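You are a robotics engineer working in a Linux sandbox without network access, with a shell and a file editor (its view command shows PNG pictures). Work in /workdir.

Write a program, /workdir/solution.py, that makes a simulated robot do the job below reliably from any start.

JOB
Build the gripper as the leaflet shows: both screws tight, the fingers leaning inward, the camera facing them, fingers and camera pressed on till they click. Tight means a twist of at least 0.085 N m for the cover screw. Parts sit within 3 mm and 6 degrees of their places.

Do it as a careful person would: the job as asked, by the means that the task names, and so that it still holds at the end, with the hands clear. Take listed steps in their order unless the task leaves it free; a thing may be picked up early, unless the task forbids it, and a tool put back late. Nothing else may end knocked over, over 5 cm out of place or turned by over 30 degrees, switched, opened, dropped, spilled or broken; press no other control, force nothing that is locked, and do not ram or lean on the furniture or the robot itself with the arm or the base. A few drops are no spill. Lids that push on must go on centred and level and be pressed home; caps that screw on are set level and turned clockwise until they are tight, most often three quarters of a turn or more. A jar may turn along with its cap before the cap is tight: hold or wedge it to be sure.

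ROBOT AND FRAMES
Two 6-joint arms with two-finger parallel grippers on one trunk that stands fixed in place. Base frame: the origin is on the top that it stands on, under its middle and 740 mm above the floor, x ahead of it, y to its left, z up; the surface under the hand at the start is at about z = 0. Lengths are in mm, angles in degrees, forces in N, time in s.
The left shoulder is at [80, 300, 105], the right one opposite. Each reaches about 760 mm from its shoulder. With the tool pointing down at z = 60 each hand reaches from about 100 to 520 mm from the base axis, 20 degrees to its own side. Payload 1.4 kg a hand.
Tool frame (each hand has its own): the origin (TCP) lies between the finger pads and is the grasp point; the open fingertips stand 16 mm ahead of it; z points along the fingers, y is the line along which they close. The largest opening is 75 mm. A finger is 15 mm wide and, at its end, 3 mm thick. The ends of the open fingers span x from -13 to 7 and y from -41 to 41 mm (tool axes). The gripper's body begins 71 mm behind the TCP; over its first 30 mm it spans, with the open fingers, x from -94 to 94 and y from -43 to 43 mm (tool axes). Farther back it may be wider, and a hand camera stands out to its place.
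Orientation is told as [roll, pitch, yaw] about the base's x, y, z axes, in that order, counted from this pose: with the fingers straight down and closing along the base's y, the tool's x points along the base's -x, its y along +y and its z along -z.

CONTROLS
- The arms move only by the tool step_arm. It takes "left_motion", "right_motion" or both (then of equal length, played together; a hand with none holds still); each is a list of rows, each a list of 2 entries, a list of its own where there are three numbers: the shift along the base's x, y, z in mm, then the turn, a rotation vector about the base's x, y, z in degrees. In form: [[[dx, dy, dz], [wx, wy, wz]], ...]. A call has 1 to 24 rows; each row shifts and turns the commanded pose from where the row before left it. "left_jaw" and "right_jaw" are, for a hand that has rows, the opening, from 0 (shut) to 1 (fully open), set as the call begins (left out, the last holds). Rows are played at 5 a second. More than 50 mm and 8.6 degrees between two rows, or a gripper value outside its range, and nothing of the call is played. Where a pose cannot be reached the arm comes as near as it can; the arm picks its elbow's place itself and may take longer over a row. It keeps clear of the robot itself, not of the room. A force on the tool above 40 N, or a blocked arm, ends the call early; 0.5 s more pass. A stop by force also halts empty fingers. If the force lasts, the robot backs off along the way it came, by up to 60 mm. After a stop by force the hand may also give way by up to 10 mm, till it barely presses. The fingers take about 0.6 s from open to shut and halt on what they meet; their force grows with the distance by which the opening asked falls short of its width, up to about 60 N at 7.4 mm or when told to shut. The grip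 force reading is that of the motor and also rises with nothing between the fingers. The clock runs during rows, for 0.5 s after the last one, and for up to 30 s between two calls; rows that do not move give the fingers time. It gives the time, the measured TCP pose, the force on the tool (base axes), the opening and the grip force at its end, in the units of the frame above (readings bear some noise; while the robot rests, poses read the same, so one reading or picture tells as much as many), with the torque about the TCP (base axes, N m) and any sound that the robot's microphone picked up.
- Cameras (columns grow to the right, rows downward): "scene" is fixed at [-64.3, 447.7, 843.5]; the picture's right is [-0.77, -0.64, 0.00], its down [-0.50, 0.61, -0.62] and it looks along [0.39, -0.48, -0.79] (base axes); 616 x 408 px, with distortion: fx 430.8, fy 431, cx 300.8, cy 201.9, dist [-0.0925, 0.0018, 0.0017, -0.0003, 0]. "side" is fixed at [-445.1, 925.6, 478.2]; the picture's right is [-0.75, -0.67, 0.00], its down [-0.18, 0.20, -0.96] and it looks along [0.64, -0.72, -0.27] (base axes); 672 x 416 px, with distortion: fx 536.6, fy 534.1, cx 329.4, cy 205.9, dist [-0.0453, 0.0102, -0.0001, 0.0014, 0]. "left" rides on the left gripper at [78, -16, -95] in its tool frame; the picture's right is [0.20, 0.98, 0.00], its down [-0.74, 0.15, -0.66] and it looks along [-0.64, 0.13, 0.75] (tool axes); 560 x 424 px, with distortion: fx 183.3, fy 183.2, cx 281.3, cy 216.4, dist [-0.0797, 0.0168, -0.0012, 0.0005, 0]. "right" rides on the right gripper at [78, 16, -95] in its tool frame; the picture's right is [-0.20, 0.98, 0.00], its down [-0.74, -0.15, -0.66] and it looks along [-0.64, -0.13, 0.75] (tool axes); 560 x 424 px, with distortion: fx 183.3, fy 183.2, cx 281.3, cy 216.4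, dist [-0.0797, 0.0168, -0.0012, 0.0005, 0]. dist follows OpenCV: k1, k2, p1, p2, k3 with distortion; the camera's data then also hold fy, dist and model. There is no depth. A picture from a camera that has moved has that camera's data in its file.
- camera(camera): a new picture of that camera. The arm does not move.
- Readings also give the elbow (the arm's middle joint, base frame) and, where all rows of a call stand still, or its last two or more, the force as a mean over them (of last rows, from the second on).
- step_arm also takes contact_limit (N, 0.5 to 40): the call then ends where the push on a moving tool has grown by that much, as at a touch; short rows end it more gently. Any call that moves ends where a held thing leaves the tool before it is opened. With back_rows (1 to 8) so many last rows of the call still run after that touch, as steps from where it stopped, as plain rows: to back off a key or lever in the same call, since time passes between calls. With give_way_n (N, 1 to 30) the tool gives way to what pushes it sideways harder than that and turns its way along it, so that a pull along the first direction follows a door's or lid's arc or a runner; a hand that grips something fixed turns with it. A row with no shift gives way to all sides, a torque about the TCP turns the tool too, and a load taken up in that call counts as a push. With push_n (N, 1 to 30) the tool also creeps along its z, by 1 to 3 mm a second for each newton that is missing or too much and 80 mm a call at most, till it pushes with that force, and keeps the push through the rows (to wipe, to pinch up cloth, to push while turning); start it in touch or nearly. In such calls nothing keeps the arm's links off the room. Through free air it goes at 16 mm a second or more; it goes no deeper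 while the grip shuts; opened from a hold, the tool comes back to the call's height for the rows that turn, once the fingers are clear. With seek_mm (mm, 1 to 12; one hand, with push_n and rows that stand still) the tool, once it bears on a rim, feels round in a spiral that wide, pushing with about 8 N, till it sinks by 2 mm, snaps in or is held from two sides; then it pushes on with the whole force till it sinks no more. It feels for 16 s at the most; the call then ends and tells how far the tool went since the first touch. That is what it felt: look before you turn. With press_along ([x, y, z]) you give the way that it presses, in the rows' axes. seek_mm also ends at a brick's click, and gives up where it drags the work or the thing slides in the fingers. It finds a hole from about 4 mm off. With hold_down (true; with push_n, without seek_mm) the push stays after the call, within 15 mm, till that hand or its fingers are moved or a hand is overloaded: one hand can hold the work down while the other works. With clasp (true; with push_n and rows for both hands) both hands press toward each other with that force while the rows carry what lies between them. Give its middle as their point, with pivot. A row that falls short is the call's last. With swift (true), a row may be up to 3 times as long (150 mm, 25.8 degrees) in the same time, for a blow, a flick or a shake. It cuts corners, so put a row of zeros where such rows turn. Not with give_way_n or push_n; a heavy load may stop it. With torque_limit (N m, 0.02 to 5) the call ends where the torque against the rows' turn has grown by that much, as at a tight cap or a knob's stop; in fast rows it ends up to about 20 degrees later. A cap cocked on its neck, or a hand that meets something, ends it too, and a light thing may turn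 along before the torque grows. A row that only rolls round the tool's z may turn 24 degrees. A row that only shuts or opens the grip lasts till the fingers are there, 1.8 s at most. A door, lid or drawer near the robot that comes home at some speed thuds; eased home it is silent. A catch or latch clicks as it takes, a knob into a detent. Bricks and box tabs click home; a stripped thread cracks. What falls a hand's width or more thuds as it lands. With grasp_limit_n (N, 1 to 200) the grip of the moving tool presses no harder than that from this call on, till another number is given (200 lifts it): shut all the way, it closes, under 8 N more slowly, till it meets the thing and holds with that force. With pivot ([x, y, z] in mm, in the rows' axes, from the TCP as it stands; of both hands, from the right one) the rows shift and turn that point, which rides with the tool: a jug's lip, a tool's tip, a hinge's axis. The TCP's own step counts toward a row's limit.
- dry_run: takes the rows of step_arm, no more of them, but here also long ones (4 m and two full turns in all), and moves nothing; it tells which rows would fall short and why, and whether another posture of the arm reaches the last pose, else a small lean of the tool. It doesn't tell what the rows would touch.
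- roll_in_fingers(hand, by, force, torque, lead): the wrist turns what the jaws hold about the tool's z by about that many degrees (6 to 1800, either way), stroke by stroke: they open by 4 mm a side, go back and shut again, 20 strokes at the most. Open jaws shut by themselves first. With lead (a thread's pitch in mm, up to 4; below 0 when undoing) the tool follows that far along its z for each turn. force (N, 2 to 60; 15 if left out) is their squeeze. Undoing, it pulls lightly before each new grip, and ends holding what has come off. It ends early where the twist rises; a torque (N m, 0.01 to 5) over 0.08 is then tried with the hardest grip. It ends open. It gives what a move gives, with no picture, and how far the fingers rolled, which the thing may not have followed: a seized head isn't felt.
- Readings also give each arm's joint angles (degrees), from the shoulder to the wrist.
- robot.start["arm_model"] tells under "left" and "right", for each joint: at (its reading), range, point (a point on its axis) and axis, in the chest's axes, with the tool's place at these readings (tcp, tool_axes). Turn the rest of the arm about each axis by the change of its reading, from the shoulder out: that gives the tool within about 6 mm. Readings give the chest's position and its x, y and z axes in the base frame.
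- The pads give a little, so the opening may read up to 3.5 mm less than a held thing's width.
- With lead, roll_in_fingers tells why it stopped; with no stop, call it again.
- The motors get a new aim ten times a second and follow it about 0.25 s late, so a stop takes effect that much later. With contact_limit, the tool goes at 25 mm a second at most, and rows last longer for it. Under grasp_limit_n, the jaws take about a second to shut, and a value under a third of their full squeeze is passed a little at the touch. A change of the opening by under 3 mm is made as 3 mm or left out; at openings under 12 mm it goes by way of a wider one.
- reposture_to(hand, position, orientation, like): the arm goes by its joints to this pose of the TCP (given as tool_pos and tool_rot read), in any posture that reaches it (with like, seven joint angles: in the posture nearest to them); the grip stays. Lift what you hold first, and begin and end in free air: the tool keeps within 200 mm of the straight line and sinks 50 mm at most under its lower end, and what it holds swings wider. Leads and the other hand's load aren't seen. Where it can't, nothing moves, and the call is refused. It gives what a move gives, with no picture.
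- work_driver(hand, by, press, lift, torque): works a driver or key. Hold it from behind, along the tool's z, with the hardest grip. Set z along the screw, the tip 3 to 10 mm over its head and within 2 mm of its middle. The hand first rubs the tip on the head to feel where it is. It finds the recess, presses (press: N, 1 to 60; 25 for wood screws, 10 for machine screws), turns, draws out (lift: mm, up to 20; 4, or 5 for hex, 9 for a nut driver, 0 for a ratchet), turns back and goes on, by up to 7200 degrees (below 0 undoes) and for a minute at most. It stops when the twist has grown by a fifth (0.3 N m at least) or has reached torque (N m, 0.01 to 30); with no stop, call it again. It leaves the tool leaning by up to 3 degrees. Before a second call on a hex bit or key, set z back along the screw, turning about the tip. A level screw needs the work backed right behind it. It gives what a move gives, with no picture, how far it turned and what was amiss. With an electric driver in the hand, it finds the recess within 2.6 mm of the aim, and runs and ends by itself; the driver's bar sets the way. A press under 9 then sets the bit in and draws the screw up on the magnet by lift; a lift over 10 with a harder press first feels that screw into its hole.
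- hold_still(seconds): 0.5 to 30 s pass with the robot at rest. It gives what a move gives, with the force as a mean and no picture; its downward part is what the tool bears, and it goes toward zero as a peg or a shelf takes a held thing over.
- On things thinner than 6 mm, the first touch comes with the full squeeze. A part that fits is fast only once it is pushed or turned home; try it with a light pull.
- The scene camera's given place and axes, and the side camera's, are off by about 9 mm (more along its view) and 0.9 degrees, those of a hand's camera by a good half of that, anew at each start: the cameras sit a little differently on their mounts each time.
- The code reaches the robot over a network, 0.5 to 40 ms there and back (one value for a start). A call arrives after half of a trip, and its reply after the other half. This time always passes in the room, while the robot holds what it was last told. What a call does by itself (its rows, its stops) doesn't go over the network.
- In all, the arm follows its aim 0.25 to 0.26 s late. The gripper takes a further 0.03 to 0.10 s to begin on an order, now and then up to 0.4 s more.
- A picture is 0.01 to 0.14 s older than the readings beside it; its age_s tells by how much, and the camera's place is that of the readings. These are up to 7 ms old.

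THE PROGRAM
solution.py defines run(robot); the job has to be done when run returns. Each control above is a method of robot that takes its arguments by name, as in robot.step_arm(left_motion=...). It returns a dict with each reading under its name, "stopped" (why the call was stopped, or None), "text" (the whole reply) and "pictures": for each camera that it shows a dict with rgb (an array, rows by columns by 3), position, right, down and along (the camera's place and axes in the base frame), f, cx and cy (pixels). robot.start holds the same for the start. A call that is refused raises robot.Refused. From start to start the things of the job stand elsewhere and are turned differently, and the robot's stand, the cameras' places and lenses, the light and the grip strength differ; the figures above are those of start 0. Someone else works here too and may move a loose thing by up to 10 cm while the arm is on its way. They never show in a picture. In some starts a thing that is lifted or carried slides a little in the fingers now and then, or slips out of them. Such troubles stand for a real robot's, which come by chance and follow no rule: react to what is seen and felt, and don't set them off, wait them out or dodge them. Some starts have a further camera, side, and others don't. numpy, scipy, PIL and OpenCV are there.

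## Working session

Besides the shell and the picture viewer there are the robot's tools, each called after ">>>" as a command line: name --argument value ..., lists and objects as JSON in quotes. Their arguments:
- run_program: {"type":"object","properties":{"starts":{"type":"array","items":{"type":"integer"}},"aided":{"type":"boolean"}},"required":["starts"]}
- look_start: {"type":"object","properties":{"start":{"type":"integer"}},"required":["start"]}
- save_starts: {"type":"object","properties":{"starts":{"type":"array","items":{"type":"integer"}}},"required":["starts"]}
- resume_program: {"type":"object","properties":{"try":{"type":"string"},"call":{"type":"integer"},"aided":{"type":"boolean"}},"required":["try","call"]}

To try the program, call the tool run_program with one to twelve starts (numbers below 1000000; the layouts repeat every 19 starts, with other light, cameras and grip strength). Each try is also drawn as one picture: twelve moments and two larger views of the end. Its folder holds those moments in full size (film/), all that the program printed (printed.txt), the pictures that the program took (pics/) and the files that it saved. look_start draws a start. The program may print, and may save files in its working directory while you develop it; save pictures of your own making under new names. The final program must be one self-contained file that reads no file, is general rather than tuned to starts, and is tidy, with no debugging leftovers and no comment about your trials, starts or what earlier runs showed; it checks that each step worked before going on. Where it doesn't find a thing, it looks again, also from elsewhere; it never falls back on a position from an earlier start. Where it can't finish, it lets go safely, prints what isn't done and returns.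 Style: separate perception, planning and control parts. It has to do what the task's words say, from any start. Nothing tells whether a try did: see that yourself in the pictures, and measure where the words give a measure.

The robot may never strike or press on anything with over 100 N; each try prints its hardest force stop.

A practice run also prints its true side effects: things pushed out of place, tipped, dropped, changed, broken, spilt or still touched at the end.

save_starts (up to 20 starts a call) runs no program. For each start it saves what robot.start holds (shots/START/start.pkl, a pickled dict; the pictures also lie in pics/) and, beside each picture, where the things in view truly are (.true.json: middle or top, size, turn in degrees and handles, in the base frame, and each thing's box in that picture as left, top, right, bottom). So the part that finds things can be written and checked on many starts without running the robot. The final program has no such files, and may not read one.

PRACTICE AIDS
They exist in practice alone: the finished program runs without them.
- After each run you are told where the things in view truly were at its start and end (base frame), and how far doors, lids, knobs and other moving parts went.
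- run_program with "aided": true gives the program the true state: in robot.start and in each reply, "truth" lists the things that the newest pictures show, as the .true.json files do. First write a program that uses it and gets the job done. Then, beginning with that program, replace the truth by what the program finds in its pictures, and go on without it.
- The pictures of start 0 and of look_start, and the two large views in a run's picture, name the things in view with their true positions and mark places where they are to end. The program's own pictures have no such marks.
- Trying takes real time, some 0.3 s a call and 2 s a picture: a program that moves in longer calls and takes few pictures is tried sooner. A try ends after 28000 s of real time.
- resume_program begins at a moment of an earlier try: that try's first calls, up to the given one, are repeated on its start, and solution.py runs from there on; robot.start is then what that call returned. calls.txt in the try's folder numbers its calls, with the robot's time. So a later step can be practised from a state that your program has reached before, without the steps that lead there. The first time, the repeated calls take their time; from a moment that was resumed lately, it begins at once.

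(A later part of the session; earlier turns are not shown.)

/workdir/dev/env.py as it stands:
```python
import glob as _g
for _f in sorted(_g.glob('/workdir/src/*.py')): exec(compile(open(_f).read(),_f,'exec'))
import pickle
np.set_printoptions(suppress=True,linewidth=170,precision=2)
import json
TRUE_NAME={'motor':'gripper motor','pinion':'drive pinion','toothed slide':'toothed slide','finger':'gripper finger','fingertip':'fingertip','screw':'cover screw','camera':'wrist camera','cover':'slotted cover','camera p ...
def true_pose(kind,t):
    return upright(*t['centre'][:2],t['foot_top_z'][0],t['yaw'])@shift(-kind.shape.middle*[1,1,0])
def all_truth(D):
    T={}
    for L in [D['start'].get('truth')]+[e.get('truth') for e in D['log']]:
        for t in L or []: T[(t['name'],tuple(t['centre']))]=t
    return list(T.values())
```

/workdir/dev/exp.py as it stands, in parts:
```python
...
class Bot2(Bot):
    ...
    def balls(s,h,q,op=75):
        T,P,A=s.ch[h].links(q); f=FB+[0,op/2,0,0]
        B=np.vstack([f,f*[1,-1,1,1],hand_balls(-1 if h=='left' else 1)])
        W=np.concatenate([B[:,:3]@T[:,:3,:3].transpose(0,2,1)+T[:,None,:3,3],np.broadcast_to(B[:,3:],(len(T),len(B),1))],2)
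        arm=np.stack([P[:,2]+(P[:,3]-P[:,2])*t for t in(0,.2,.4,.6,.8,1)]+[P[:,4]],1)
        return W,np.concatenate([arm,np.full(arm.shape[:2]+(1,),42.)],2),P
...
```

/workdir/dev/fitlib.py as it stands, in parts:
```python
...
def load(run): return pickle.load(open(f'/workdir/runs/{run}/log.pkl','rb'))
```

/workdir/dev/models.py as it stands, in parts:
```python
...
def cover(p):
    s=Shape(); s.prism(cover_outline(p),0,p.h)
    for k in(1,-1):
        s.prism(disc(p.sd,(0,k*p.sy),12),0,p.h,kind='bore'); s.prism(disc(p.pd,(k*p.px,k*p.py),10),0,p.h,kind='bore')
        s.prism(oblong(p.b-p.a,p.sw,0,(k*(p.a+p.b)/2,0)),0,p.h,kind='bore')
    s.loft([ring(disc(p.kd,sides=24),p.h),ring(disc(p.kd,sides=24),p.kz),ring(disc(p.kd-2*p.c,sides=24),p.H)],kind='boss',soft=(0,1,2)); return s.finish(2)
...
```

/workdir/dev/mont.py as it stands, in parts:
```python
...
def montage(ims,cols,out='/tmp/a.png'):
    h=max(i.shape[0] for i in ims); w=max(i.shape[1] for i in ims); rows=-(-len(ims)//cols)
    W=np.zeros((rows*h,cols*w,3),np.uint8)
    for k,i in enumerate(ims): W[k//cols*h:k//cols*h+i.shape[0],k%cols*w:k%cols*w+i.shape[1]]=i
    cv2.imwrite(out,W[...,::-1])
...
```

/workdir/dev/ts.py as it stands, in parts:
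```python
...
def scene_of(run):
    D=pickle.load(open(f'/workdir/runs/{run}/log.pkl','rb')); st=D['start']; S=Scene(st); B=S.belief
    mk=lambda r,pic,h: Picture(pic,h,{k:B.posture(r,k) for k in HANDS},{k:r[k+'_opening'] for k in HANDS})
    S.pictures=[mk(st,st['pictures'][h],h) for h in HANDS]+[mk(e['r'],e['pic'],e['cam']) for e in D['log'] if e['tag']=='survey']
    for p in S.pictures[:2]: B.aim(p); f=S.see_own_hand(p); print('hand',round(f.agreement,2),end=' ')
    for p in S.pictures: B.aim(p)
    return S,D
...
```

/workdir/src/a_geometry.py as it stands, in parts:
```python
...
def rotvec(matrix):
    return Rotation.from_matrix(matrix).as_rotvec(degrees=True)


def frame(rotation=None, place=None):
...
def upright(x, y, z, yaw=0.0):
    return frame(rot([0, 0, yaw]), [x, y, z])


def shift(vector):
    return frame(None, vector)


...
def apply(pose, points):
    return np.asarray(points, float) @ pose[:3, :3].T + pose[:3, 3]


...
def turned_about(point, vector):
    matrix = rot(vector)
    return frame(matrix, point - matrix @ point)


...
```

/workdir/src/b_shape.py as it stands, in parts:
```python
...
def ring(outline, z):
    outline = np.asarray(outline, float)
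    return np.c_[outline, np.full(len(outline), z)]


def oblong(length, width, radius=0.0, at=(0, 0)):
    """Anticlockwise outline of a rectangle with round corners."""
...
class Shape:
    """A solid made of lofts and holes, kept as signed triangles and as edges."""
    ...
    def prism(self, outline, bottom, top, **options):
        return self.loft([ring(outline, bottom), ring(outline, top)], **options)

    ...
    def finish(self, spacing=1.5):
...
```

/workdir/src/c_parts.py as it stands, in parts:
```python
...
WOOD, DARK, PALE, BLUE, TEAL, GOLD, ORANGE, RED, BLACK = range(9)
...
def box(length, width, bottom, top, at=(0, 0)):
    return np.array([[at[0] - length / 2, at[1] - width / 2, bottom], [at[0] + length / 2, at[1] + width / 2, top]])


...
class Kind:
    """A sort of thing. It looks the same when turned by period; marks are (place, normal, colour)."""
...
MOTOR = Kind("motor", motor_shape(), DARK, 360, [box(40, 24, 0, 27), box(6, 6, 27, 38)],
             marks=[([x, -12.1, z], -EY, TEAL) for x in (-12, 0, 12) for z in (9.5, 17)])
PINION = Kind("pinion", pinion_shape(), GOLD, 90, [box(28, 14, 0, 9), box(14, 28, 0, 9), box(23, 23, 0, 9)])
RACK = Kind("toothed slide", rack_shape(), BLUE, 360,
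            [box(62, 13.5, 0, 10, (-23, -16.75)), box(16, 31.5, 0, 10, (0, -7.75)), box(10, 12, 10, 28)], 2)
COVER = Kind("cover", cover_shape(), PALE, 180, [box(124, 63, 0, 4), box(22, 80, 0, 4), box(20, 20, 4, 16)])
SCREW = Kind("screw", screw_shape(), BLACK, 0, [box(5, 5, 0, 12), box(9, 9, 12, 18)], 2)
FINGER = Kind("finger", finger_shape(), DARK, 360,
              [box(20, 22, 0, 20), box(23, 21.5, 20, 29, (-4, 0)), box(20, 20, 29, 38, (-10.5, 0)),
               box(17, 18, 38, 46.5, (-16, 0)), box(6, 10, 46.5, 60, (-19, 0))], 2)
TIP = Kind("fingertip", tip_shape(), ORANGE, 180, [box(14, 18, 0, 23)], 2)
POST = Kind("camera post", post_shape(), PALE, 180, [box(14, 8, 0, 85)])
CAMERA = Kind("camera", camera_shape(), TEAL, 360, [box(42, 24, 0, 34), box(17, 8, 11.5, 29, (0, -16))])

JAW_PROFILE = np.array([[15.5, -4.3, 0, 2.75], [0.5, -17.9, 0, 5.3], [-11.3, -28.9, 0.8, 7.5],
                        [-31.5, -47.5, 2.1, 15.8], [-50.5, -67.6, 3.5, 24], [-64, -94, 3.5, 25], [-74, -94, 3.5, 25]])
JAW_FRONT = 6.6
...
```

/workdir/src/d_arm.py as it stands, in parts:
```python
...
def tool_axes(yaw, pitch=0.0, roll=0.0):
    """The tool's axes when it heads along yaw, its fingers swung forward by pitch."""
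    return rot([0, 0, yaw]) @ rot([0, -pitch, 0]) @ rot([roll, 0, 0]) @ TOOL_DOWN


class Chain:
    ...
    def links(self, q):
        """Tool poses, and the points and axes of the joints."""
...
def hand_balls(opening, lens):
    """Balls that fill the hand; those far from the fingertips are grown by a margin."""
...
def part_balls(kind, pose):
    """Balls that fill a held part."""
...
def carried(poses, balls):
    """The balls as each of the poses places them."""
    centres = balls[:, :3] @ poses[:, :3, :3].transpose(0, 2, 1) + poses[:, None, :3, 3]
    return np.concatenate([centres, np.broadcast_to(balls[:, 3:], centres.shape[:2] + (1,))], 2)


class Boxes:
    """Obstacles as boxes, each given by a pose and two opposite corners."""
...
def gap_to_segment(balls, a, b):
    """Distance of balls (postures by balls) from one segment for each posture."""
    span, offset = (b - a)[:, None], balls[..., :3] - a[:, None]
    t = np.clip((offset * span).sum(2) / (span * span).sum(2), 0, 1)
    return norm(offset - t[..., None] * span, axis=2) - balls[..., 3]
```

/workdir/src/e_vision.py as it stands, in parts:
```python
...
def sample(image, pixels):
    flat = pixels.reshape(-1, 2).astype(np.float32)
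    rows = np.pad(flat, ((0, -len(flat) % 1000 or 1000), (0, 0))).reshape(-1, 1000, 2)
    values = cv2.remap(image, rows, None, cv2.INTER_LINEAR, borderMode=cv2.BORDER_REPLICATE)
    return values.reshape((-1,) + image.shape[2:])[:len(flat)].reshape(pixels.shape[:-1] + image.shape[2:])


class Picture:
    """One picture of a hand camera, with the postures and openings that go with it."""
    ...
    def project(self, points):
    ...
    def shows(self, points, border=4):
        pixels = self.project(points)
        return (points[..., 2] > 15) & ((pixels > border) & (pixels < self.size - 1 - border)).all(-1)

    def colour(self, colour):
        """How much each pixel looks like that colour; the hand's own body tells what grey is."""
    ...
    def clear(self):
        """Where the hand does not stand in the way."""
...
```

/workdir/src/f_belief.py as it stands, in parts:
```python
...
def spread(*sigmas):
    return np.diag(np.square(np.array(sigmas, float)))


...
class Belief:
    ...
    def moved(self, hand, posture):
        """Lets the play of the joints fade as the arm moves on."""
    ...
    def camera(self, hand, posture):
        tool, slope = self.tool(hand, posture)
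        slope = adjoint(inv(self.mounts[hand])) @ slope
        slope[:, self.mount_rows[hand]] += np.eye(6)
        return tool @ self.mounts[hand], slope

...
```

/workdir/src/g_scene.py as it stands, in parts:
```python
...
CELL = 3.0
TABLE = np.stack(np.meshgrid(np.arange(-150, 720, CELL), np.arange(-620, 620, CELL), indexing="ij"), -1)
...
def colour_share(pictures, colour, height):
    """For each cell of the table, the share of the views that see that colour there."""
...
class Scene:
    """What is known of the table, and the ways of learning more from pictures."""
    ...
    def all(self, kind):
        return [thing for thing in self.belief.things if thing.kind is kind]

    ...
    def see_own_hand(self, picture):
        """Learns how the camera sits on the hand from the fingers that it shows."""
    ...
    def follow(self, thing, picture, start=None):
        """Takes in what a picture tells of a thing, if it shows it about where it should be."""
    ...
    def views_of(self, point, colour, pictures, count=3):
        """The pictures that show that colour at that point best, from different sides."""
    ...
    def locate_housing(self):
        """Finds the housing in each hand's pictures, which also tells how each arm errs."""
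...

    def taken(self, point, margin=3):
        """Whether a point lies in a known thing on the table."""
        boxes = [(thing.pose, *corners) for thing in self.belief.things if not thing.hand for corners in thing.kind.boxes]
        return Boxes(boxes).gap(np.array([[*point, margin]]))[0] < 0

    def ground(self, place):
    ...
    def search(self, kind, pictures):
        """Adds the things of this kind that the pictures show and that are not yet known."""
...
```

```bash
cd /workdir; cat > src/h_clutter.py <<'E'


class Clutter:
    """Whatever else stands about: the space through which no picture has shown the table."""
    STEP, TOP = 10.0, 340.0
    CORNER = np.array([-250.0, -750.0, 0.0])
    SIZE = (110, 151, 50)

    def __init__(self, scene):
        cells = self.CORNER + self.STEP * np.stack(np.indices(self.SIZE), -1)
        low = cells[:, :, :25].astype(np.float32)
        free = sum(self.seen_through(scene, picture, low) for picture in scene.pictures) > 0.5
        self.height = np.where(free.any(2), self.STEP * free.argmax(2), self.TOP)
        for chain in scene.belief.chains.values():
            swept = norm(cells[:, :, 0] - chain.foot, axis=2) < 380
            self.height[swept] = np.minimum(self.height[swept], 130)
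        self.height = ndimage.grey_opening(self.height, 2)
        self.distance = self.STEP * ndimage.distance_transform_edt(cells[..., 2] >= self.height[..., None])

    @staticmethod
    def seen_through(scene, picture, cells):
        known = np.zeros(picture.rgb.shape[:2], np.uint8)
        for thing in scene.belief.things:
            for low, high in thing.kind.boxes:
                corners = apply(picture.view @ thing.pose, list(itertools.product(*zip(low - 3, high + 3))))
                if corners[:, 2].min() > 20:
                    cv2.fillConvexPoly(known, cv2.convexHull(picture.project(corners).astype(np.int32)), 1)
        table = np.maximum(picture.colour(WOOD), cv2.dilate(known, np.ones((3, 3)))) * picture.clear()
        table = cv2.erode((cv2.blur(table, (3, 3)) > 0.5).astype(np.uint8), np.ones((3, 3)))
        points = apply(picture.view, cells)
        eye = inv(picture.view)[:3, 3]
        downward = eye[2] - cells[..., 2] > 0.2 * norm(points, axis=-1)
        return sample(table, picture.project(points)) * picture.shows(points) * downward

    def gap(self, balls):
        places = (balls[..., :3].reshape(-1, 3) - self.CORNER) / self.STEP
        distance = ndimage.map_coordinates(self.distance, places.T, order=1, mode="nearest")
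        return distance.reshape(balls.shape[:-1]) - balls[..., 3] - self.STEP
E
cat > dev/tcl.py <<'E'
from ts import *
ims=[]
for run in sys.argv[1:]:
    S,D=scene_of(run); B=S.belief; S.locate_housing()
    for kind in (HOLDER,COVER,RACK,CAMERA,TIP,PINION,MOTOR,FINGER,SCREW): S.search(kind,S.pictures)
    t=time.time(); C=Clutter(S); print(time.time()-t)
    im=cv2.applyColorMap((np.sqrt(C.height/340)*255).astype(np.uint8),cv2.COLORMAP_TURBO); im=cv2.resize(im,None,fx=4,fy=4,interpolation=cv2.INTER_NEAREST)
    for t in all_truth(D):
        c=apply(upright(*t['centre'],t['yaw']),ring(oblong(*t['size'][:2]),0))[:,:2]; cv2.polylines(im,[((c-C.CORNER[:2])/10*4+2)[:,::-1].astype(np.int32)],True,(255,255,255))
    ims.append(im[::-1,::-1,::-1])
montage(ims,2)
E
cd dev; python tcl.py 007_start0 007_start1 007_start2 007_start3
```

```text
hand 0.83 hand 0.83 1.0362424850463867
hand 0.87 hand 0.9 0.9641497135162354
hand 0.91 hand 0.78 0.9243197441101074
hand 0.91 hand 0.84 0.9432251453399658
```

View /tmp/a.png

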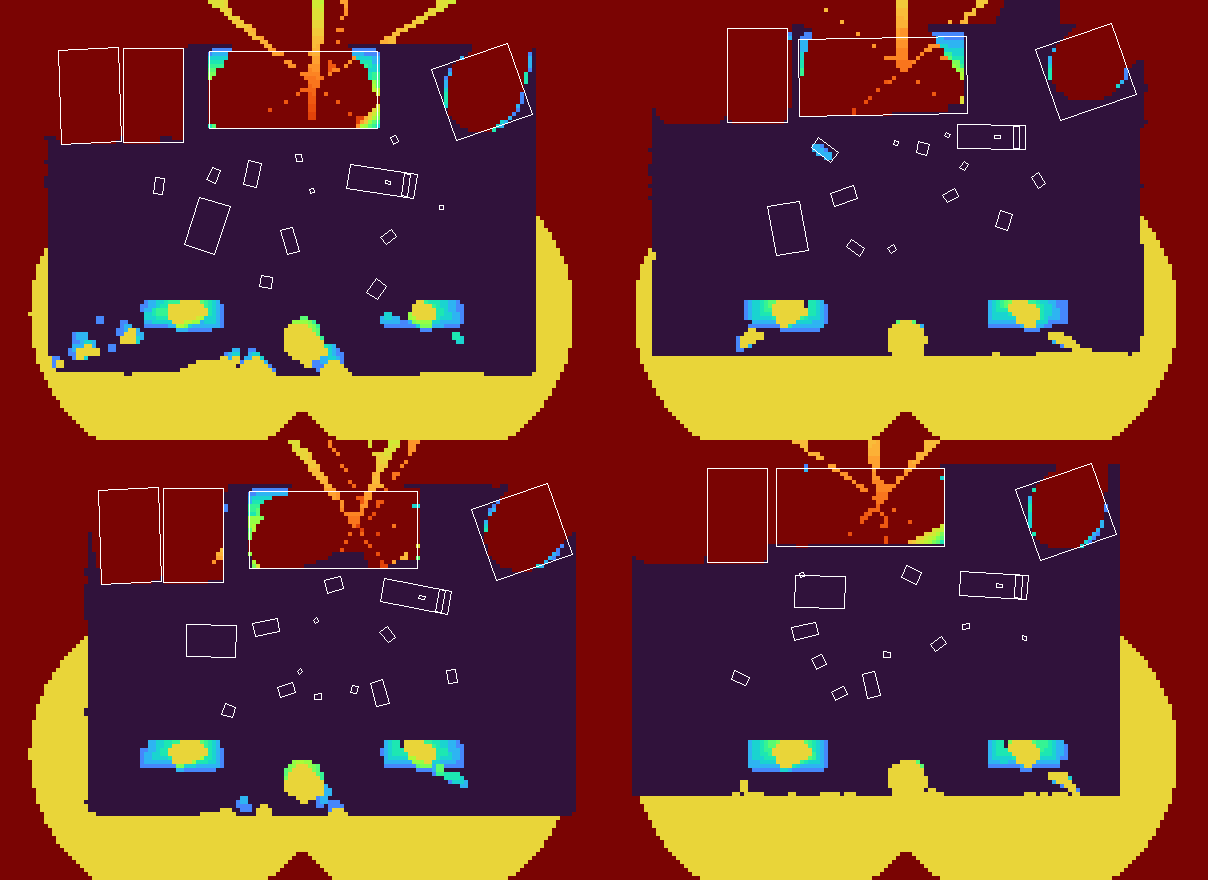

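```bash
cd /workdir; python - <<'E'
s=open('src/h_clutter.py').read()
s=s.replace('''        self.height = ndimage.grey_opening(self.height, 2)
''','''        self.height = np.minimum(ndimage.grey_opening(self.height, 2), self.leaning(scene, cells[:, :, 0]))
''')
s=s.replace('''    def gap(self, balls):''','''    def leaning(self, scene, cells):
        """How high the leaflet can be, as it leans away from the robot; what is not pale may be upright."""
        pale = sample(colour_share(scene.pictures, PALE, 10), (cells[..., 1::-1] - TABLE[0, 0, ::-1]) / CELL)
        pale = ndimage.uniform_filter(pale, (3, 7))
        limit = np.full(self.height.shape, self.TOP)
        for row in range(1, len(limit) - 2):
            foot = (self.height[row - 1] < 20) & (pale[row + 2] > 0.5) & (cells[row, :, 0] > 350)
            limit[row] = np.where(foot, 2 * self.STEP, np.minimum(limit[row - 1] + 1.9 * self.STEP, self.TOP))
        return ndimage.maximum_filter(limit * (self.height >= 20), (1, 3))

    def gap(self, balls):''')
open('src/h_clutter.py','w').write(s)
s=open('src/c_parts.py').read()
s=s.replace('''JAW_PROFILE = np''','''KEY = Kind("key", Shape().prism(oblong(16, 56), 92, 106, paint=RED).finish(2), RED, 180, [box(20, 60, 88, 108), box(8, 8, 22, 88)])


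JAW_PROFILE = np''')
open('src/c_parts.py','w').write(s)
E
cat > src/i_plan.py <<'E'


@dataclass
class Grip:
    """A way to take a standing part: the tool's heading on it, its width there, and the band that the pads cover."""
    yaw: float
    width: float
    low: float
    bite: float

    def pose(self, pitch):
        """The tool's pose in the part's axes."""
        depths = np.linspace(15.5, -11, 54)
        rear = np.interp(-depths, -JAW_PROFILE[:, 0], JAW_PROFILE[:, 1])
        pad = np.array([[x, 0, z] for z, back in zip(depths, rear) for x in np.arange(JAW_FRONT, back, -0.5)])
        axes = tool_axes(self.yaw, pitch)
        pad = pad @ axes.T
        lowest = pad[:, 2].min()
        middle = pad[pad[:, 2] < lowest + self.bite].mean(0)
        return frame(axes, [-middle[0], -middle[1], self.low - lowest])


def across(low, bite, y=None, x=None):
    """The grips that close along a part's y or x, given its width that way."""
    return [Grip(yaw, width, low, bite) for yaw, width in ((0, y), (180, y), (90, x), (-90, x)) if width]


def around(low, bite, width):
    return [Grip(yaw, width, low, bite) for yaw in range(15, 360, 30)]


PITCHES = (-20, -10, 0, 10, 20, 30, 38)
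GRIPS = {MOTOR: across(16, 11, 24.2, 40), PINION: around(1.6, 7.4, 27.4), RACK: across(13, 13, 12, 10),
         COVER: around(6, 9, 21.9), SCREW: around(12.8, 5, 9.9), FINGER: across(4, 14, 22.1),
         TIP: across(7, 14, 18, 14), POST: across(48, 18, 8, 14), CAMERA: across(12, 20, x=42)}


@dataclass(eq=False)
class Hold:
    """Which hand takes a part, and the tool's pose in the part's axes."""
    hand: str
    width: float
    pose: np.ndarray
    liking: float


def holds_of(kind):
    pitches, best = ((0,), 0) if kind is SCREW else (PITCHES, 12)
    poses = [(grip, pitch, grip.pose(pitch)) for grip in GRIPS[kind] for pitch in pitches]
    return [Hold(hand, grip.width, pose, 1 - abs(pitch - best) / 80) for hand in HANDS for grip, pitch, pose in poses]


HOLDS = {kind: holds_of(kind) for kind in GRIPS}


class Room:
    """All that one arm must keep clear of just now."""

    def __init__(self, scene, clutter, hand, postures, ignore=(), extra=()):
        belief, other = scene.belief, HANDS[hand == "left"]
        self.arm, self.clutter, self.lens = belief.arm(hand), clutter, belief.mounts[hand][:3, 3]
        standing = [(thing.kind, thing.pose) for thing in belief.things if not thing.hand and thing not in ignore]
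        boxes = [(pose, *corners) for kind, pose in standing + list(extra) for corners in kind.boxes]
        boxes += [(np.eye(4), *box(3000, 3000, -200, 0)), (np.eye(4), *box(130, 90, 0, 700, (-25, 0))),
                  (belief.arm(other).pose(postures[other]), [-105, -65, -230], [110, 65, 25])]
        self.boxes = Boxes(boxes)
        self.load = [part_balls(thing.kind, thing.pose) for thing in belief.things if thing.hand == hand]

    def gap(self, postures, opening, loaded=False):
        """For each posture, how far the arm keeps from everything."""
        tools, points, _ = self.arm.links(postures)
        hand = carried(tools, np.vstack([hand_balls(opening, self.lens)] + self.load * loaded))
        forearm = np.stack([points[:, 2] + (points[:, 3] - points[:, 2]) * t for t in (0.4, 0.6, 0.8, 1)] + [points[:, 4]], 1)
        balls = np.concatenate([hand, np.pad(forearm, ((0, 0), (0, 0), (0, 1)), constant_values=48)], 1)
        gap = self.boxes.gap(balls).min(1)
        if self.clutter:
            gap = np.minimum(gap, self.clutter.gap(balls).min(1) + 5)
        foot = np.broadcast_to(self.arm.foot, points[:, 1].shape)
        return np.minimum.reduce([gap, gap_to_segment(hand, foot, points[:, 1]).min(1) - 42,
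                                  gap_to_segment(hand, points[:, 1], points[:, 2]).min(1) - 38])

    def free(self, a, b, opening, margin):
        """Whether the way between two postures is clear; near its ends it may be as tight as they are."""
        postures = np.linspace(a, b, int(np.abs(a - b).max() / 1.5) + 2)
        gap = self.gap(postures, opening, True)
        places = self.arm.links(postures)[0][:, :3, 3]
        needed = [gap[k] - 1 + 0.15 * norm(places - places[k], axis=1) for k in (0, -1)]
        return (gap > np.minimum(margin, np.minimum(*needed))).all()

    def raised(self, posture, by):
        """A posture that holds the hand higher, or as nearly so as the joints allow."""
        goal, room = self.arm.solve(shift([0, 0, by]) @ self.arm.pose(posture), posture)
        if room[0] > 2:
            return goal[0]
        return np.clip(posture - np.array([0, 0.12, 0.07, 0, 0, 0]) * by, self.arm.low + 2, self.arm.high - 2)

    def path(self, start, goal, opening):
        """Postures that lead from start to goal, or None."""
        heights = sorted(itertools.product((0, 25, 60, 100, 150), repeat=2), key=sum)
        for margin in (22, 10):
            sides = []
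            for end in (start, goal):
                tops = {by: self.raised(end, by) if by else end for by in (0, 25, 60, 100, 150)}
                sides.append({by: top for by, top in tops.items() if not by or (
                    self.gap(top, opening, True)[0] > margin and self.free(end, top, opening, margin))})
            ways = [(sides[0][a], sides[1][b]) for a, b in heights if a in sides[0] and b in sides[1]]
            for first, last in ways:
                if self.free(first, last, opening, margin):
                    return [first, last, goal]
            for (first, last), lifted in itertools.product(ways[::-1][:3], (HIGH, HIGHER, FAR)):
                over = [np.r_[end[0], lifted, end[5]] for end in (first, last)]
                way = [first, *over, last]
                if self.gap(over, opening, True).min() > margin and all(
                        self.free(a, b, opening, margin) for a, b in zip(way, way[1:])):
                    return way + [goal]
        return None


HIGHER, HIGH, FAR = [-7.7, 98.2, 81.5, 90], [7.9, 82.6, 79.5, 90], [16.9, 69.6, 75.5, 90]
PARKED = np.array([-15, *HIGHER, 0])
SURVEY = np.array([[turn, *bends, twist] for bends, turn, twist in (
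    (HIGH, 5, 0), (FAR, 20, -85), (FAR, 25, 100), (HIGH, 50, 50), (HIGH, 50, -40), (HIGHER, 35, 112),
    (HIGHER, 30, 0), (HIGHER, -10, -100), (HIGHER, -10, 60), (HIGHER, -30, 0))])


class Planner:
    """Chooses holds and ways for carrying a part from where it stands to where it is wanted."""
    SPARE = 9.0

    def __init__(self, scene, postures):
        self.scene, self.postures, self.clutter = scene, postures, None

    def room(self, hand, ignore=(), extra=()):
        return Room(self.scene, self.clutter, hand, self.postures, ignore, extra)

    def merits(self, thing, pose, rise):
        """For each hold, how well it can take or leave the thing at that pose; below zero it cannot."""
        holds = HOLDS[thing.kind]
        merits = np.full(len(holds), -1.0)
        for hand, width in {(hold.hand, hold.width) for hold in holds}:
            room = self.room(hand, [thing], [(thing.kind, pose)])
            rows = np.array([k for k, hold in enumerate(holds) if (hold.hand, hold.width) == (hand, width)])
            tools = [shift([0, 0, up]) @ pose @ holds[k].pose for k in rows for up in (0, 8, rise / 2, rise)]
            postures, spare = room.arm.solve(tools)
            spare = spare.reshape(-1, 4).min(1)
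            good = spare > 2.5
            if good.any():
                gap = room.gap(postures.reshape(-1, 4, 6)[good].reshape(-1, 6), width + self.SPARE).reshape(-1, 4).min(1)
                merits[rows[good]] = np.where(gap > 0, np.minimum(0.3 + gap / 3, 1) * np.minimum(0.2 + spare[good] / 12, 1), -1)
        return merits
E
cat > src/j_control.py <<'E'


# ----------------------------------------------------------------------------
# Control
# ----------------------------------------------------------------------------

FULL_OPENING = 75.0
STILL = [[0.0, 0.0, 0.0], [0.0, 0.0, 0.0]]


class Trouble(Exception):
    """A step did not work out."""


class Rig:
    """The robot's newest readings, and its cameras."""

    def __init__(self, robot, belief):
        self.robot, self.belief = robot, belief
        self.postures, self.openings = {}, {}
        self.note(robot.start)

    def note(self, reading):
        self.reading = reading
        for hand in HANDS:
            self.postures[hand] = self.belief.posture(reading, hand)
            self.openings[hand] = reading[hand + "_opening"]

    def picture(self, hand, reply=None):
        reply = reply or self.robot.camera(camera=hand)
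        picture = Picture(reply["pictures"][hand], hand, dict(self.postures), dict(self.openings))
        self.belief.moved(hand, picture.postures[hand])
        self.belief.aim(picture)
        return picture


class Arm:
    """Moves one arm by its joints, and makes up for their softness and friction."""
    STIFFNESS = np.radians([80, 80, 80, 10, 10, 10])
    FRICTION = np.array([0.18, 0.3, 0.25, 0.26, 0.26, 0.21])

    def __init__(self, rig, hand):
        self.rig, self.hand, self.chain = rig, hand, rig.belief.chains[hand]
        self.aim, self.slack, self.sounds = self.posture, np.zeros(6), []

    @property
    def posture(self):
        return self.rig.postures[self.hand]

    @property
    def opening(self):
        return self.rig.openings[self.hand]

    @property
    def true(self):
        return self.rig.belief.arm(self.hand)

    @property
    def pose(self):
        return self.true.pose(self.posture)

    @property
    def force(self):
        reading = self.rig.reading
        return np.array(reading.get(self.hand + "_mean force", reading[self.hand + "_contact_force"]))

    def play(self, aims, rest=0, opening=None, **options):
        """Plays one row for each aim, and some still ones; tells why it was stopped, if it was."""
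        aims = [self.aim, *aims] + [aims[-1] if len(aims) else self.aim] * rest
        if opening is not None:
            options[self.hand + "_jaw"] = float(np.clip(opening / FULL_OPENING, 0, 1))
        for first in range(0, len(aims) - 1, 24):
            batch, before = aims[first:first + 25], self.posture
            poses = self.chain.links(batch)[0]
            rows = [[(b[:3, 3] - a[:3, 3]).round(5).tolist(), rotvec(b[:3, :3] @ a[:3, :3].T).round(5).tolist()]
                    for a, b in zip(poses, poses[1:])]
            reply = self.rig.robot.step_arm(**{self.hand + "_motion": rows}, **options)
            self.rig.note(reply)
            self.sounds += [str(value) for key, value in reply.items() if "sound" in key]
            stopped = reply["stopped"] or next((key for key in reply if "out of reach" in key), None)
            if stopped:
                self.aim, self.slack = self.posture, np.zeros(6)
                return stopped
            self.slack = np.clip(self.slack + batch[-1] - self.aim - self.posture + before, -self.FRICTION, self.FRICTION)
            self.aim = batch[-1]
        return None

    def eased(self, start, goal, pace):
        """Aims from start to goal that begin and end gently and go at most pace mm a row."""
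        poses = self.chain.links(np.linspace(start, goal, 13))[0]
        length = max(max(norm(b[:3, 3] - a[:3, 3]) / pace, norm(rotvec(b[:3, :3] @ a[:3, :3].T)) / 8)
                     for a, b in zip(poses, poses[1:])) * 12
        if length < 1:
            return [goal] * bool(length > 1e-6)
        count = int(length) + 3
        steps = np.minimum(np.minimum(np.arange(count) + 0.7, count - np.arange(count) - 0.3), 2)
        return list(start + (goal - start) * (np.cumsum(steps) / steps.sum())[:, None])

    def travel(self, path, opening=None, pace=40):
        offset = np.clip(self.aim - self.posture - self.slack, -0.5, 0.5)
        stops = [self.aim] + [posture + offset for posture in path if np.abs(posture - self.posture).max() > 1e-6 or posture is path[-1]]
        aims = [aim for a, b in zip(stops, stops[1:]) for aim in self.eased(a, b, pace)]
        stopped = self.play(aims, 1, opening)
        if stopped:
            raise Trouble(f"the {self.hand} arm was stopped on its way: {stopped}")

    def solve(self, goal):
        (posture,), (room,) = self.true.solve(goal, self.posture)
        if room < 0.3:
            raise Trouble(f"the {self.hand} arm cannot reach that far")
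        return posture

    def toward(self, goal, pace=12, rest=0, **options):
        """One move toward a pose in free air, with as much more as the joints' friction takes."""
        error = self.solve(goal) - self.posture
        aim = self.aim + error + self.FRICTION * np.clip(error / (0.7 * self.FRICTION), -1, 1) - self.slack
        return self.play(self.eased(self.aim, aim, pace), rest + (not np.any(aim != self.aim)), **options)

    def miss(self, goal, point):
        """By how much a point of the tool, and the tool's axes, fall short of a goal."""
        pose = self.pose
        return np.r_[apply(goal, point) - apply(pose, point), rotvec(goal[:3, :3] @ pose[:3, :3].T)]

    def settle(self, goal, within=1.0, point=(0, 0, 10), tries=6, **options):
        for _ in range(tries):
            if self.toward(goal, **options):
                raise Trouble(f"the {self.hand} hand met something")
            miss = self.miss(goal, point)
            if norm(miss[:2]) < within and abs(miss[2]) < max(within, 0.8) and norm(miss[3:]) < 0.6 + 0.3 * within:
                return True
        return False

    def strain(self, force, point, torque=(0, 0, 0)):
        """How far the joints' aims must lead them for the tool to exert a force at a point."""
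        rates = self.true.rates(self.posture, point)
        return (np.degrees(rates[:, :3]) @ force / 1000 + rates[:, 3:] @ torque) / self.STIFFNESS

    def jaws(self, opening, rows=2, **options):
        self.play([], rows, opening, **options)
        return self.opening
E
cd dev; python tcl.py 007_start0 007_start1 007_start2 007_start3; python - <<'E'
from env import *
for n in (0,1,3,5,6,9):
  for f in _g.glob(f'/workdir/shots/{n}/**/*scene.true.json',recursive=True) if 0 else __import__('glob').glob(f'/workdir/shots/{n}/**/*scene.true.json',recursive=True):
    T=json.load(open(f)); T=T if isinstance(T,list) else T.get('things',T)
    h=[t for t in T if t['name']=='tool holder']
    if not h: continue
    H=upright(*h[0]['centre'][:2],0,h[0]['yaw'])
    print(n,h[0]['centre'],h[0]['yaw'],[(t['name'],apply(inv(H),t['centre']).round(1).tolist(),t['yaw']-h[0]['yaw'],t['size']) for t in T if t['name'] in('camera post','t-handle hex key')])
E
```

```text
hand 0.83 hand 0.83 1.2493476867675781
hand 0.87 hand 0.9 1.546750545501709
hand 0.91 hand 0.78 1.2391631603240967
hand 0.91 hand 0.84 1.3120927810668945
0 [391.0, -200.0, 13.0] -98.0 [('camera post', [15.1, 0.1, 47.0], 0.0, [14.0, 8.0, 85.0]), ('t-handle hex key', [60.7, -0.6, 57.0], 0.0, [16.0, 56.0, 106.0])]
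1 [502.0, -214.0, 13.0] -91.0 [('camera post', [15.0, 0.3, 47.0], 0.0, [14.0, 8.0, 85.0]), ('t-handle hex key', [62.0, 0.1, 57.0], 0.0, [16.0, 56.0, 106.0])]
3 [481.0, -219.0, 13.0] -93.0 [('camera post', [15.0, 0.8, 47.0], 0.0, [14.0, 8.0, 85.0]), ('t-handle hex key', [62.1, 0.2, 57.0], 0.0, [16.0, 56.0, 106.0])]
5 [438.0, -84.0, 13.0] -88.0 [('camera post', [15.0, -0.5, 47.0], 0.0, [14.0, 8.0, 85.0]), ('t-handle hex key', [62.0, -0.2, 57.0], 0.0, [16.0, 56.0, 106.0])]
6 [362.0, -133.0, 13.0] -99.0 [('camera post', [15.3, -0.6, 47.0], 0.0, [14.0, 8.0, 85.0]), ('t-handle hex key', [62.8, -0.2, 57.0], 0.0, [16.0, 56.0, 106.0])]
9 [453.0, -214.0, 13.0] -91.0 [('camera post', [15.0, -0.7, 47.0], 0.0, [14.0, 8.0, 85.0]), ('t-handle hex key', [62.0, -0.9, 57.0], 0.0, [16.0, 56.0, 106.0])]
```

View /tmp/a.png

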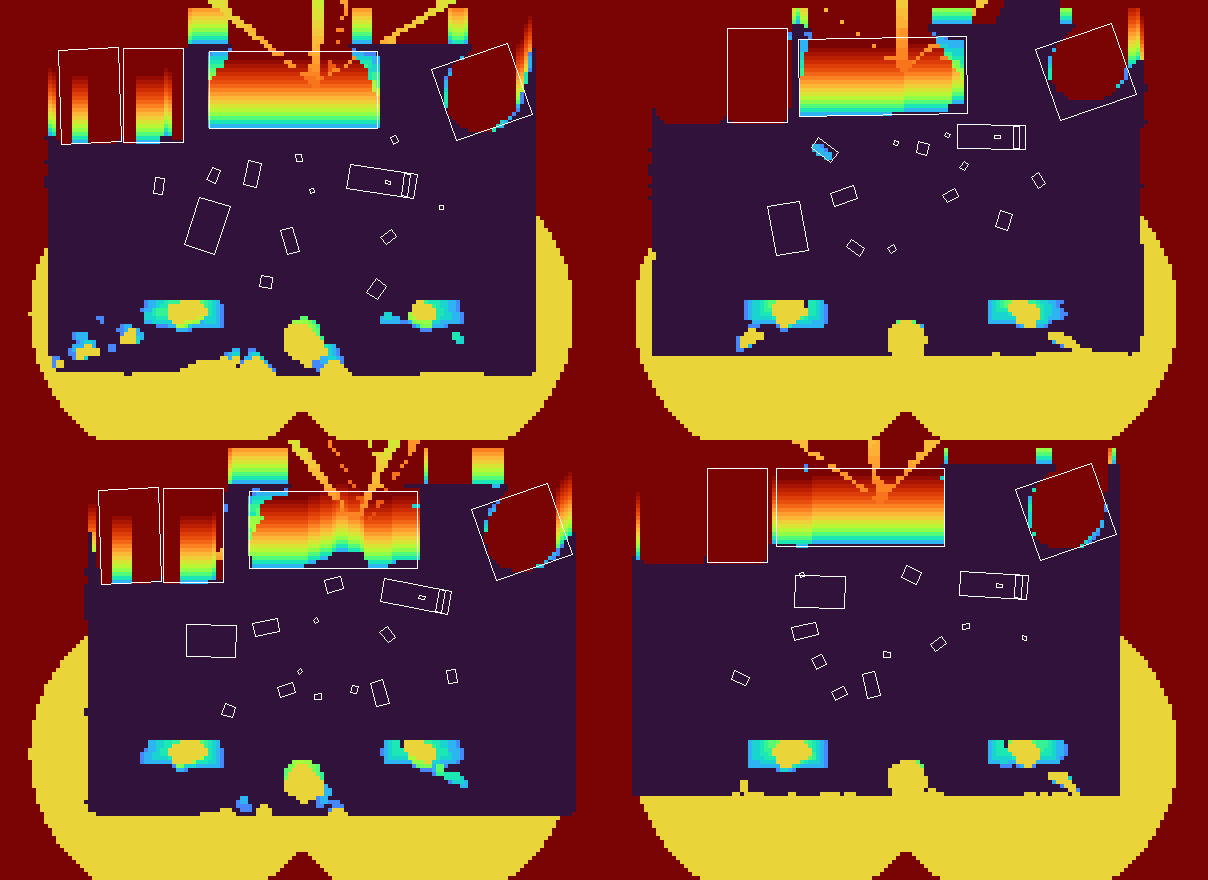

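```bash
cd /workdir; cat > src/h_clutter.py <<'E'


class Clutter:
    """Whatever else stands about: the space through which no picture has shown the table."""
    STEP, TOP = 10.0, 340.0
    CORNER = np.array([-250.0, -750.0, 0.0])
    SIZE = (110, 151, 50)

    def __init__(self, scene):
        cells = self.CORNER + self.STEP * np.stack(np.indices(self.SIZE), -1)
        ground = cells[:, :, 0]
        beside = scene.boxes().gap(np.dstack([ground, np.full(ground.shape[:2], 30)])) < 0
        low = cells[:, :, :25].astype(np.float32)
        free = sum(self.seen_through(scene, picture, low, beside) for picture in scene.pictures) > 0.5
        height = np.where(free.any(2), self.STEP * free.argmax(2), self.TOP)
        for chain in scene.belief.chains.values():
            swept = norm(ground - chain.foot, axis=2) < 380
            height[swept] = np.minimum(height[swept], 130)
        height = ndimage.grey_opening(height, 2)
        height = np.minimum(height, self.leaning(scene, ground, height))
        self.height = np.where(ground[..., 0] > 350, ndimage.grey_closing(height, (1, 11)), height)
        self.distance = self.STEP * ndimage.distance_transform_edt(cells[..., 2] >= self.height[..., None])

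    @staticmethod
    def seen_through(scene, picture, cells, beside):
        """Which cells the picture shows against the table; beside known things, against those too."""
        known = np.zeros(picture.rgb.shape[:2], np.uint8)
        for thing in scene.belief.things:
            for low, high in thing.kind.boxes:
                corners = apply(picture.view @ thing.pose, list(itertools.product(*zip(low - 3, high + 3))))
                if corners[:, 2].min() > 20:
                    cv2.fillConvexPoly(known, cv2.convexHull(picture.project(corners).astype(np.int32)), 1)
        masks = np.dstack([picture.colour(WOOD), np.maximum(picture.colour(WOOD), cv2.dilate(known, np.ones((3, 3))))])
        masks = cv2.erode((cv2.blur(masks * picture.clear()[..., None], (3, 3)) > 0.5).astype(np.uint8), np.ones((3, 3)))
        points = apply(picture.view, cells)
        seen = sample(masks, picture.project(points))
        downward = inv(picture.view)[2, 3] - cells[..., 2] > 0.2 * norm(points, axis=-1)
        return np.where(beside[..., None], seen[..., 1], seen[..., 0]) * picture.shows(points) * downward

    def leaning(self, scene, ground, height):
        """How high the leaflet can be, as it leans away from the robot; what is not pale may be upright."""
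        pale = sample(colour_share(scene.pictures, PALE, 10), (ground[..., 1::-1] - TABLE[0, 0, ::-1]) / CELL)
        pale = ndimage.uniform_filter(pale, (3, 7))
        limit = np.full(height.shape, self.TOP)
        for row in range(1, len(limit) - 2):
            foot = (height[row - 1] < 20) & (pale[row + 2] > 0.5) & (ground[row, :, 0] > 350)
            limit[row] = np.where(foot, 2 * self.STEP, np.minimum(limit[row - 1] + 1.9 * self.STEP, self.TOP))
        return ndimage.maximum_filter(limit * (height >= 20), (1, 3))

    def gap(self, balls):
        places = (balls[..., :3].reshape(-1, 3) - self.CORNER) / self.STEP
        distance = ndimage.map_coordinates(self.distance, places.T, order=1, mode="nearest")
        return distance.reshape(balls.shape[:-1]) - balls[..., 3] - self.STEP
E
python - <<'E'
s=open('src/g_scene.py').read()
s=s.replace('''    def taken(self, point, margin=3):
        """Whether a point lies in a known thing on the table."""
        boxes = [(thing.pose, *corners) for thing in self.belief.things if not thing.hand for corners in thing.kind.boxes]
        return Boxes(boxes).gap(np.array([[*point, margin]]))[0] < 0
''','''    def boxes(self, but=None):
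        return Boxes([(thing.pose, *corners) for thing in self.belief.things
                      if not thing.hand and thing is not but for corners in thing.kind.boxes])

    def taken(self, point, margin=3, but=None):
        """Whether a point lies in a known thing on the table."""
        return self.boxes(but).gap(np.array([[*point, margin]]))[0] < 0
''')
s+='''
    def find_post(self, pictures):
        """The post stands in the holder, on the side of the key with the red handle."""
        def redness(pose):
            top = apply(pose, [62, 0, 100])
            views = self.views_of(top, RED, pictures)
            return sum(sample(view.colour(RED), view.project(apply(view.view, [top])))[0] for view in views)

        holder = self.all(HOLDER)[0].pose
        holder = max((holder, holder @ upright(0, 0, 0, 180)), key=redness)
        self.belief.add(KEY, holder @ shift([62, 0, 4]), spread(2, 2, 1, 1, 1, 5))
        post = self.belief.add(POST, holder @ shift([15, 0, 4.3]), spread(2, 2, 0.3, 0.5, 0.5, 2))
        for picture in self.views_of(apply(post.pose, [0, 0, 60]), PALE, pictures):
            self.follow(post, picture)
'''
open('src/g_scene.py','w').write(s)
E
cat > src/k_job.py <<'E'


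# ----------------------------------------------------------------------------
# The job
# ----------------------------------------------------------------------------

LOOSE_KINDS = (HOLDER, COVER, RACK, CAMERA, TIP, PINION, MOTOR, FINGER, SCREW)


class Builder:
    def __init__(self, robot):
        self.scene = Scene(robot.start)
        self.belief = self.scene.belief
        self.rig = Rig(robot, self.belief)
        self.arms = {hand: Arm(self.rig, hand) for hand in HANDS}
        self.planner = Planner(self.scene, self.rig.postures)

    def survey(self):
        """Looks over the whole table with each hand in turn."""
        for hand, arm in self.arms.items():
            self.scene.pictures.append(self.rig.picture(hand, self.rig.robot.start))
            self.scene.see_own_hand(self.scene.pictures[-1])
            arm.travel([arm.solve(shift([-48, 0, 56]) @ turned_about(arm.pose[:3, 3], [0, -8, 0]) @ arm.pose)], 10)
            arm.travel([PARKED])
        for hand, arm in self.arms.items():
            for posture in SURVEY:
                arm.travel([posture])
                self.scene.pictures.append(self.rig.picture(hand))
            self.scene.see_own_hand(self.scene.pictures[-1])
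            arm.travel([PARKED])

    def take_stock(self):
        self.scene.locate_housing()
        for kind in LOOSE_KINDS:
            self.scene.search(kind, self.scene.pictures)
        self.scene.find_post(self.scene.pictures)
        self.planner.clutter = Clutter(self.scene)
E
cat > dev/harness.py <<'E'
"dev harness: exec'd after the src files"
import pickle,time,os,json,sys
np.set_printoptions(suppress=True,linewidth=170,precision=2)
class Spy:
    "counts calls, keeps truth"
    def __init__(s,robot,n=0): s._r=robot; s.n=n; s.start=robot.start; s.Refused=robot.Refused; s.truth=None
    def __getattr__(s,k):
        f=getattr(s._r,k)
        def g(**a):
            r=f(**a); s.n+=1
            if r.get('truth'): s.truth=r['truth']
            return r
        return g
def _shared():
    S={k:v for k,v in globals().items() if isinstance(v,(Kind,type)) and k[0].isalpha() and getattr(v,'__module__',None)==Kind.__module__}
    return S
class _P(pickle.Pickler):
    def persistent_id(s,o):
        if isinstance(o,Spy): return 'robot'
        if isinstance(o,(Kind,type)):
            for k,v in s.sh.items():
                if v is o: return k
    def reducer_override(s,o):
        if isinstance(o,Picture):
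            d=dict(o.__dict__); d['rgb']=d['rgb'].astype(np.uint8); d['_maps']={}
            return object.__new__,(Picture,),d
        return NotImplemented
class _U(pickle.Unpickler):
    def persistent_load(s,k): return s.robot if k=='robot' else globals()[k]
def _set(self,d): self.__dict__.update(d); self.rgb=self.rgb.astype(np.float32)
Picture.__setstate__=_set
def save(o,name):
    with open(name,'wb') as f: p=_P(f); p.sh=_shared(); p.dump(o)
def load(name,robot=None):
    with open(name,'rb') as f: u=_U(f); u.robot=robot; return u.load()
def checkpoint(b,name):
    n=b.rig.robot.n; save((n,b),f'ck_{name}.pkl'); print(f'== {name}: call {n}, t={b.rig.reading["time_s"]}')
def resume(robot,path):
    spy=Spy(robot); spy.n,b=load(path,spy); return b
E
cat > dev/env.py <<'E'
import glob as _g
for _f in sorted(_g.glob('/workdir/src/*.py'))+['/workdir/dev/harness.py']: exec(compile(open(_f).read(),_f,'exec'))
TRUE_NAME={'motor':'gripper motor','pinion':'drive pinion','toothed slide':'toothed slide','finger':'gripper finger','fingertip':'fingertip','screw':'cover screw','camera':'wrist camera','cover':'slotted cover','camera post':'camera post','tool holder':'tool holder','key':'t-handle hex key'}
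def true_pose(kind,t):
    return upright(*t['centre'][:2],t['foot_top_z'][0],t['yaw'])@shift(-kind.shape.middle*[1,1,0])
def all_truth(D):
    T={}
    for L in [D['start'].get('truth')]+[e.get('truth') for e in D['log']]:
        for t in L or []: T[(t['name'],tuple(t['centre']))]=t
    return list(T.values())
E
cat > solution.py <<'E'
import sys; sys.path.insert(0,'/workdir/dev')
from env import *
def run(robot):
    spy=Spy(robot); b=Builder(spy); T={}
    pic=b.rig.picture
    def p2(*a):
        r=pic(*a)
        for t in spy.truth or []: T[t['name'],tuple(t['centre'])]=t
        return r
    b.rig.picture=p2; b.survey(); del b.rig.picture
    for t in robot.start['truth']: T[t['name'],tuple(t['centre'])]=t
    pickle.dump(list(T.values()),open('truth.pkl','wb'))
    checkpoint(b,'survey'); print(list(robot.camera(camera='left')))
E
```

```text
(no output)
```

>>> run_program --starts '[0]' --aided true

```text
start 0: the program ran to its end; ended at 87 s after 49 calls; force stops 0; side effects: none; picture: runs/010_start0/film.png
truly, at the start (base frame, mm): gripper motor middle [380.0, 358.0, 19.0], turned -7.0 degrees; drive pinion middle [140.0, 89.0, 5.0], turned -9.0 degrees; toothed slide middle [242.0, 30.0, 14.0], turned -165.0 degrees; toothed slide middle [410.0, 124.0, 14.0], turned -12.0 degrees; slotted cover middle [281.0, 237.0, 8.0], turned 162.0 degrees; fingertip middle [450.0, 7.0, 12.0], turned -83.0 degrees; fingertip middle [496.0, -232.0, 12.0], turned 116.0 degrees; camera post middle [389.0, -215.0, 47.0], turned -98.0 degrees; cover screw middle [368.0, -25.0, 17.0], turned -172.0 degrees; cover screw middle [327.0, -348.0, 9.0], turned 89.0 degrees; gripper finger middle [407.0, 221.0, 30.0], turned 158.0 degrees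; gripper finger middle [252.0, -217.0, 30.0], turned 128.0 degrees; wrist camera middle [122.0, -187.0, 17.0], turned -36.0 degrees; t-handle hex key middle [382.0, -260.0, 57.0], turned -98.0 degrees; tool holder middle [391.0, -200.0, 13.0], turned -98.0 degrees; parts bin middle [605.0, 370.0, 63.0], turned -90.0 degrees
truly, at the end (base frame, mm): gripper motor middle [380.0, 358.0, 19.0], turned -7.0 degrees; drive pinion middle [140.0, 89.0, 5.0], turned -9.0 degrees; toothed slide middle [242.0, 30.0, 14.0], turned -165.0 degrees; toothed slide middle [410.0, 124.0, 14.0], turned -12.0 degrees; slotted cover middle [281.0, 237.0, 8.0], turned 162.0 degrees; fingertip middle [450.0, 7.0, 12.0], turned -83.0 degrees; fingertip middle [496.0, -232.0, 12.0], turned 116.0 degrees; camera post middle [389.0, -215.0, 47.0], turned -98.0 degrees; cover screw middle [327.0, -348.0, 9.0], turned 89.0 degrees; gripper finger middle [407.0, 221.0, 30.0], turned 158.0 degrees; gripper finger middle [252.0, -217.0, 30.0], turned 128.0 degrees; wrist camera middle [122.0, -187.0, 17.0], turned -36.0 degrees; t-handle hex key middle [382.0, -260.0, 57.0], turned -98.0 degrees; tool holder middle [391.0, -200.0, 13.0], turned -98.0 degrees; parts bin middle [605.0, 370.0, 63.0], turned -90.0 degrees; filament spool middle [615.0, -450.0, 31.0], turned -71.0 degrees
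== survey: call 48, t=86.5
['stopped', 'text', 'taken', 'truth', 'pictures']
```

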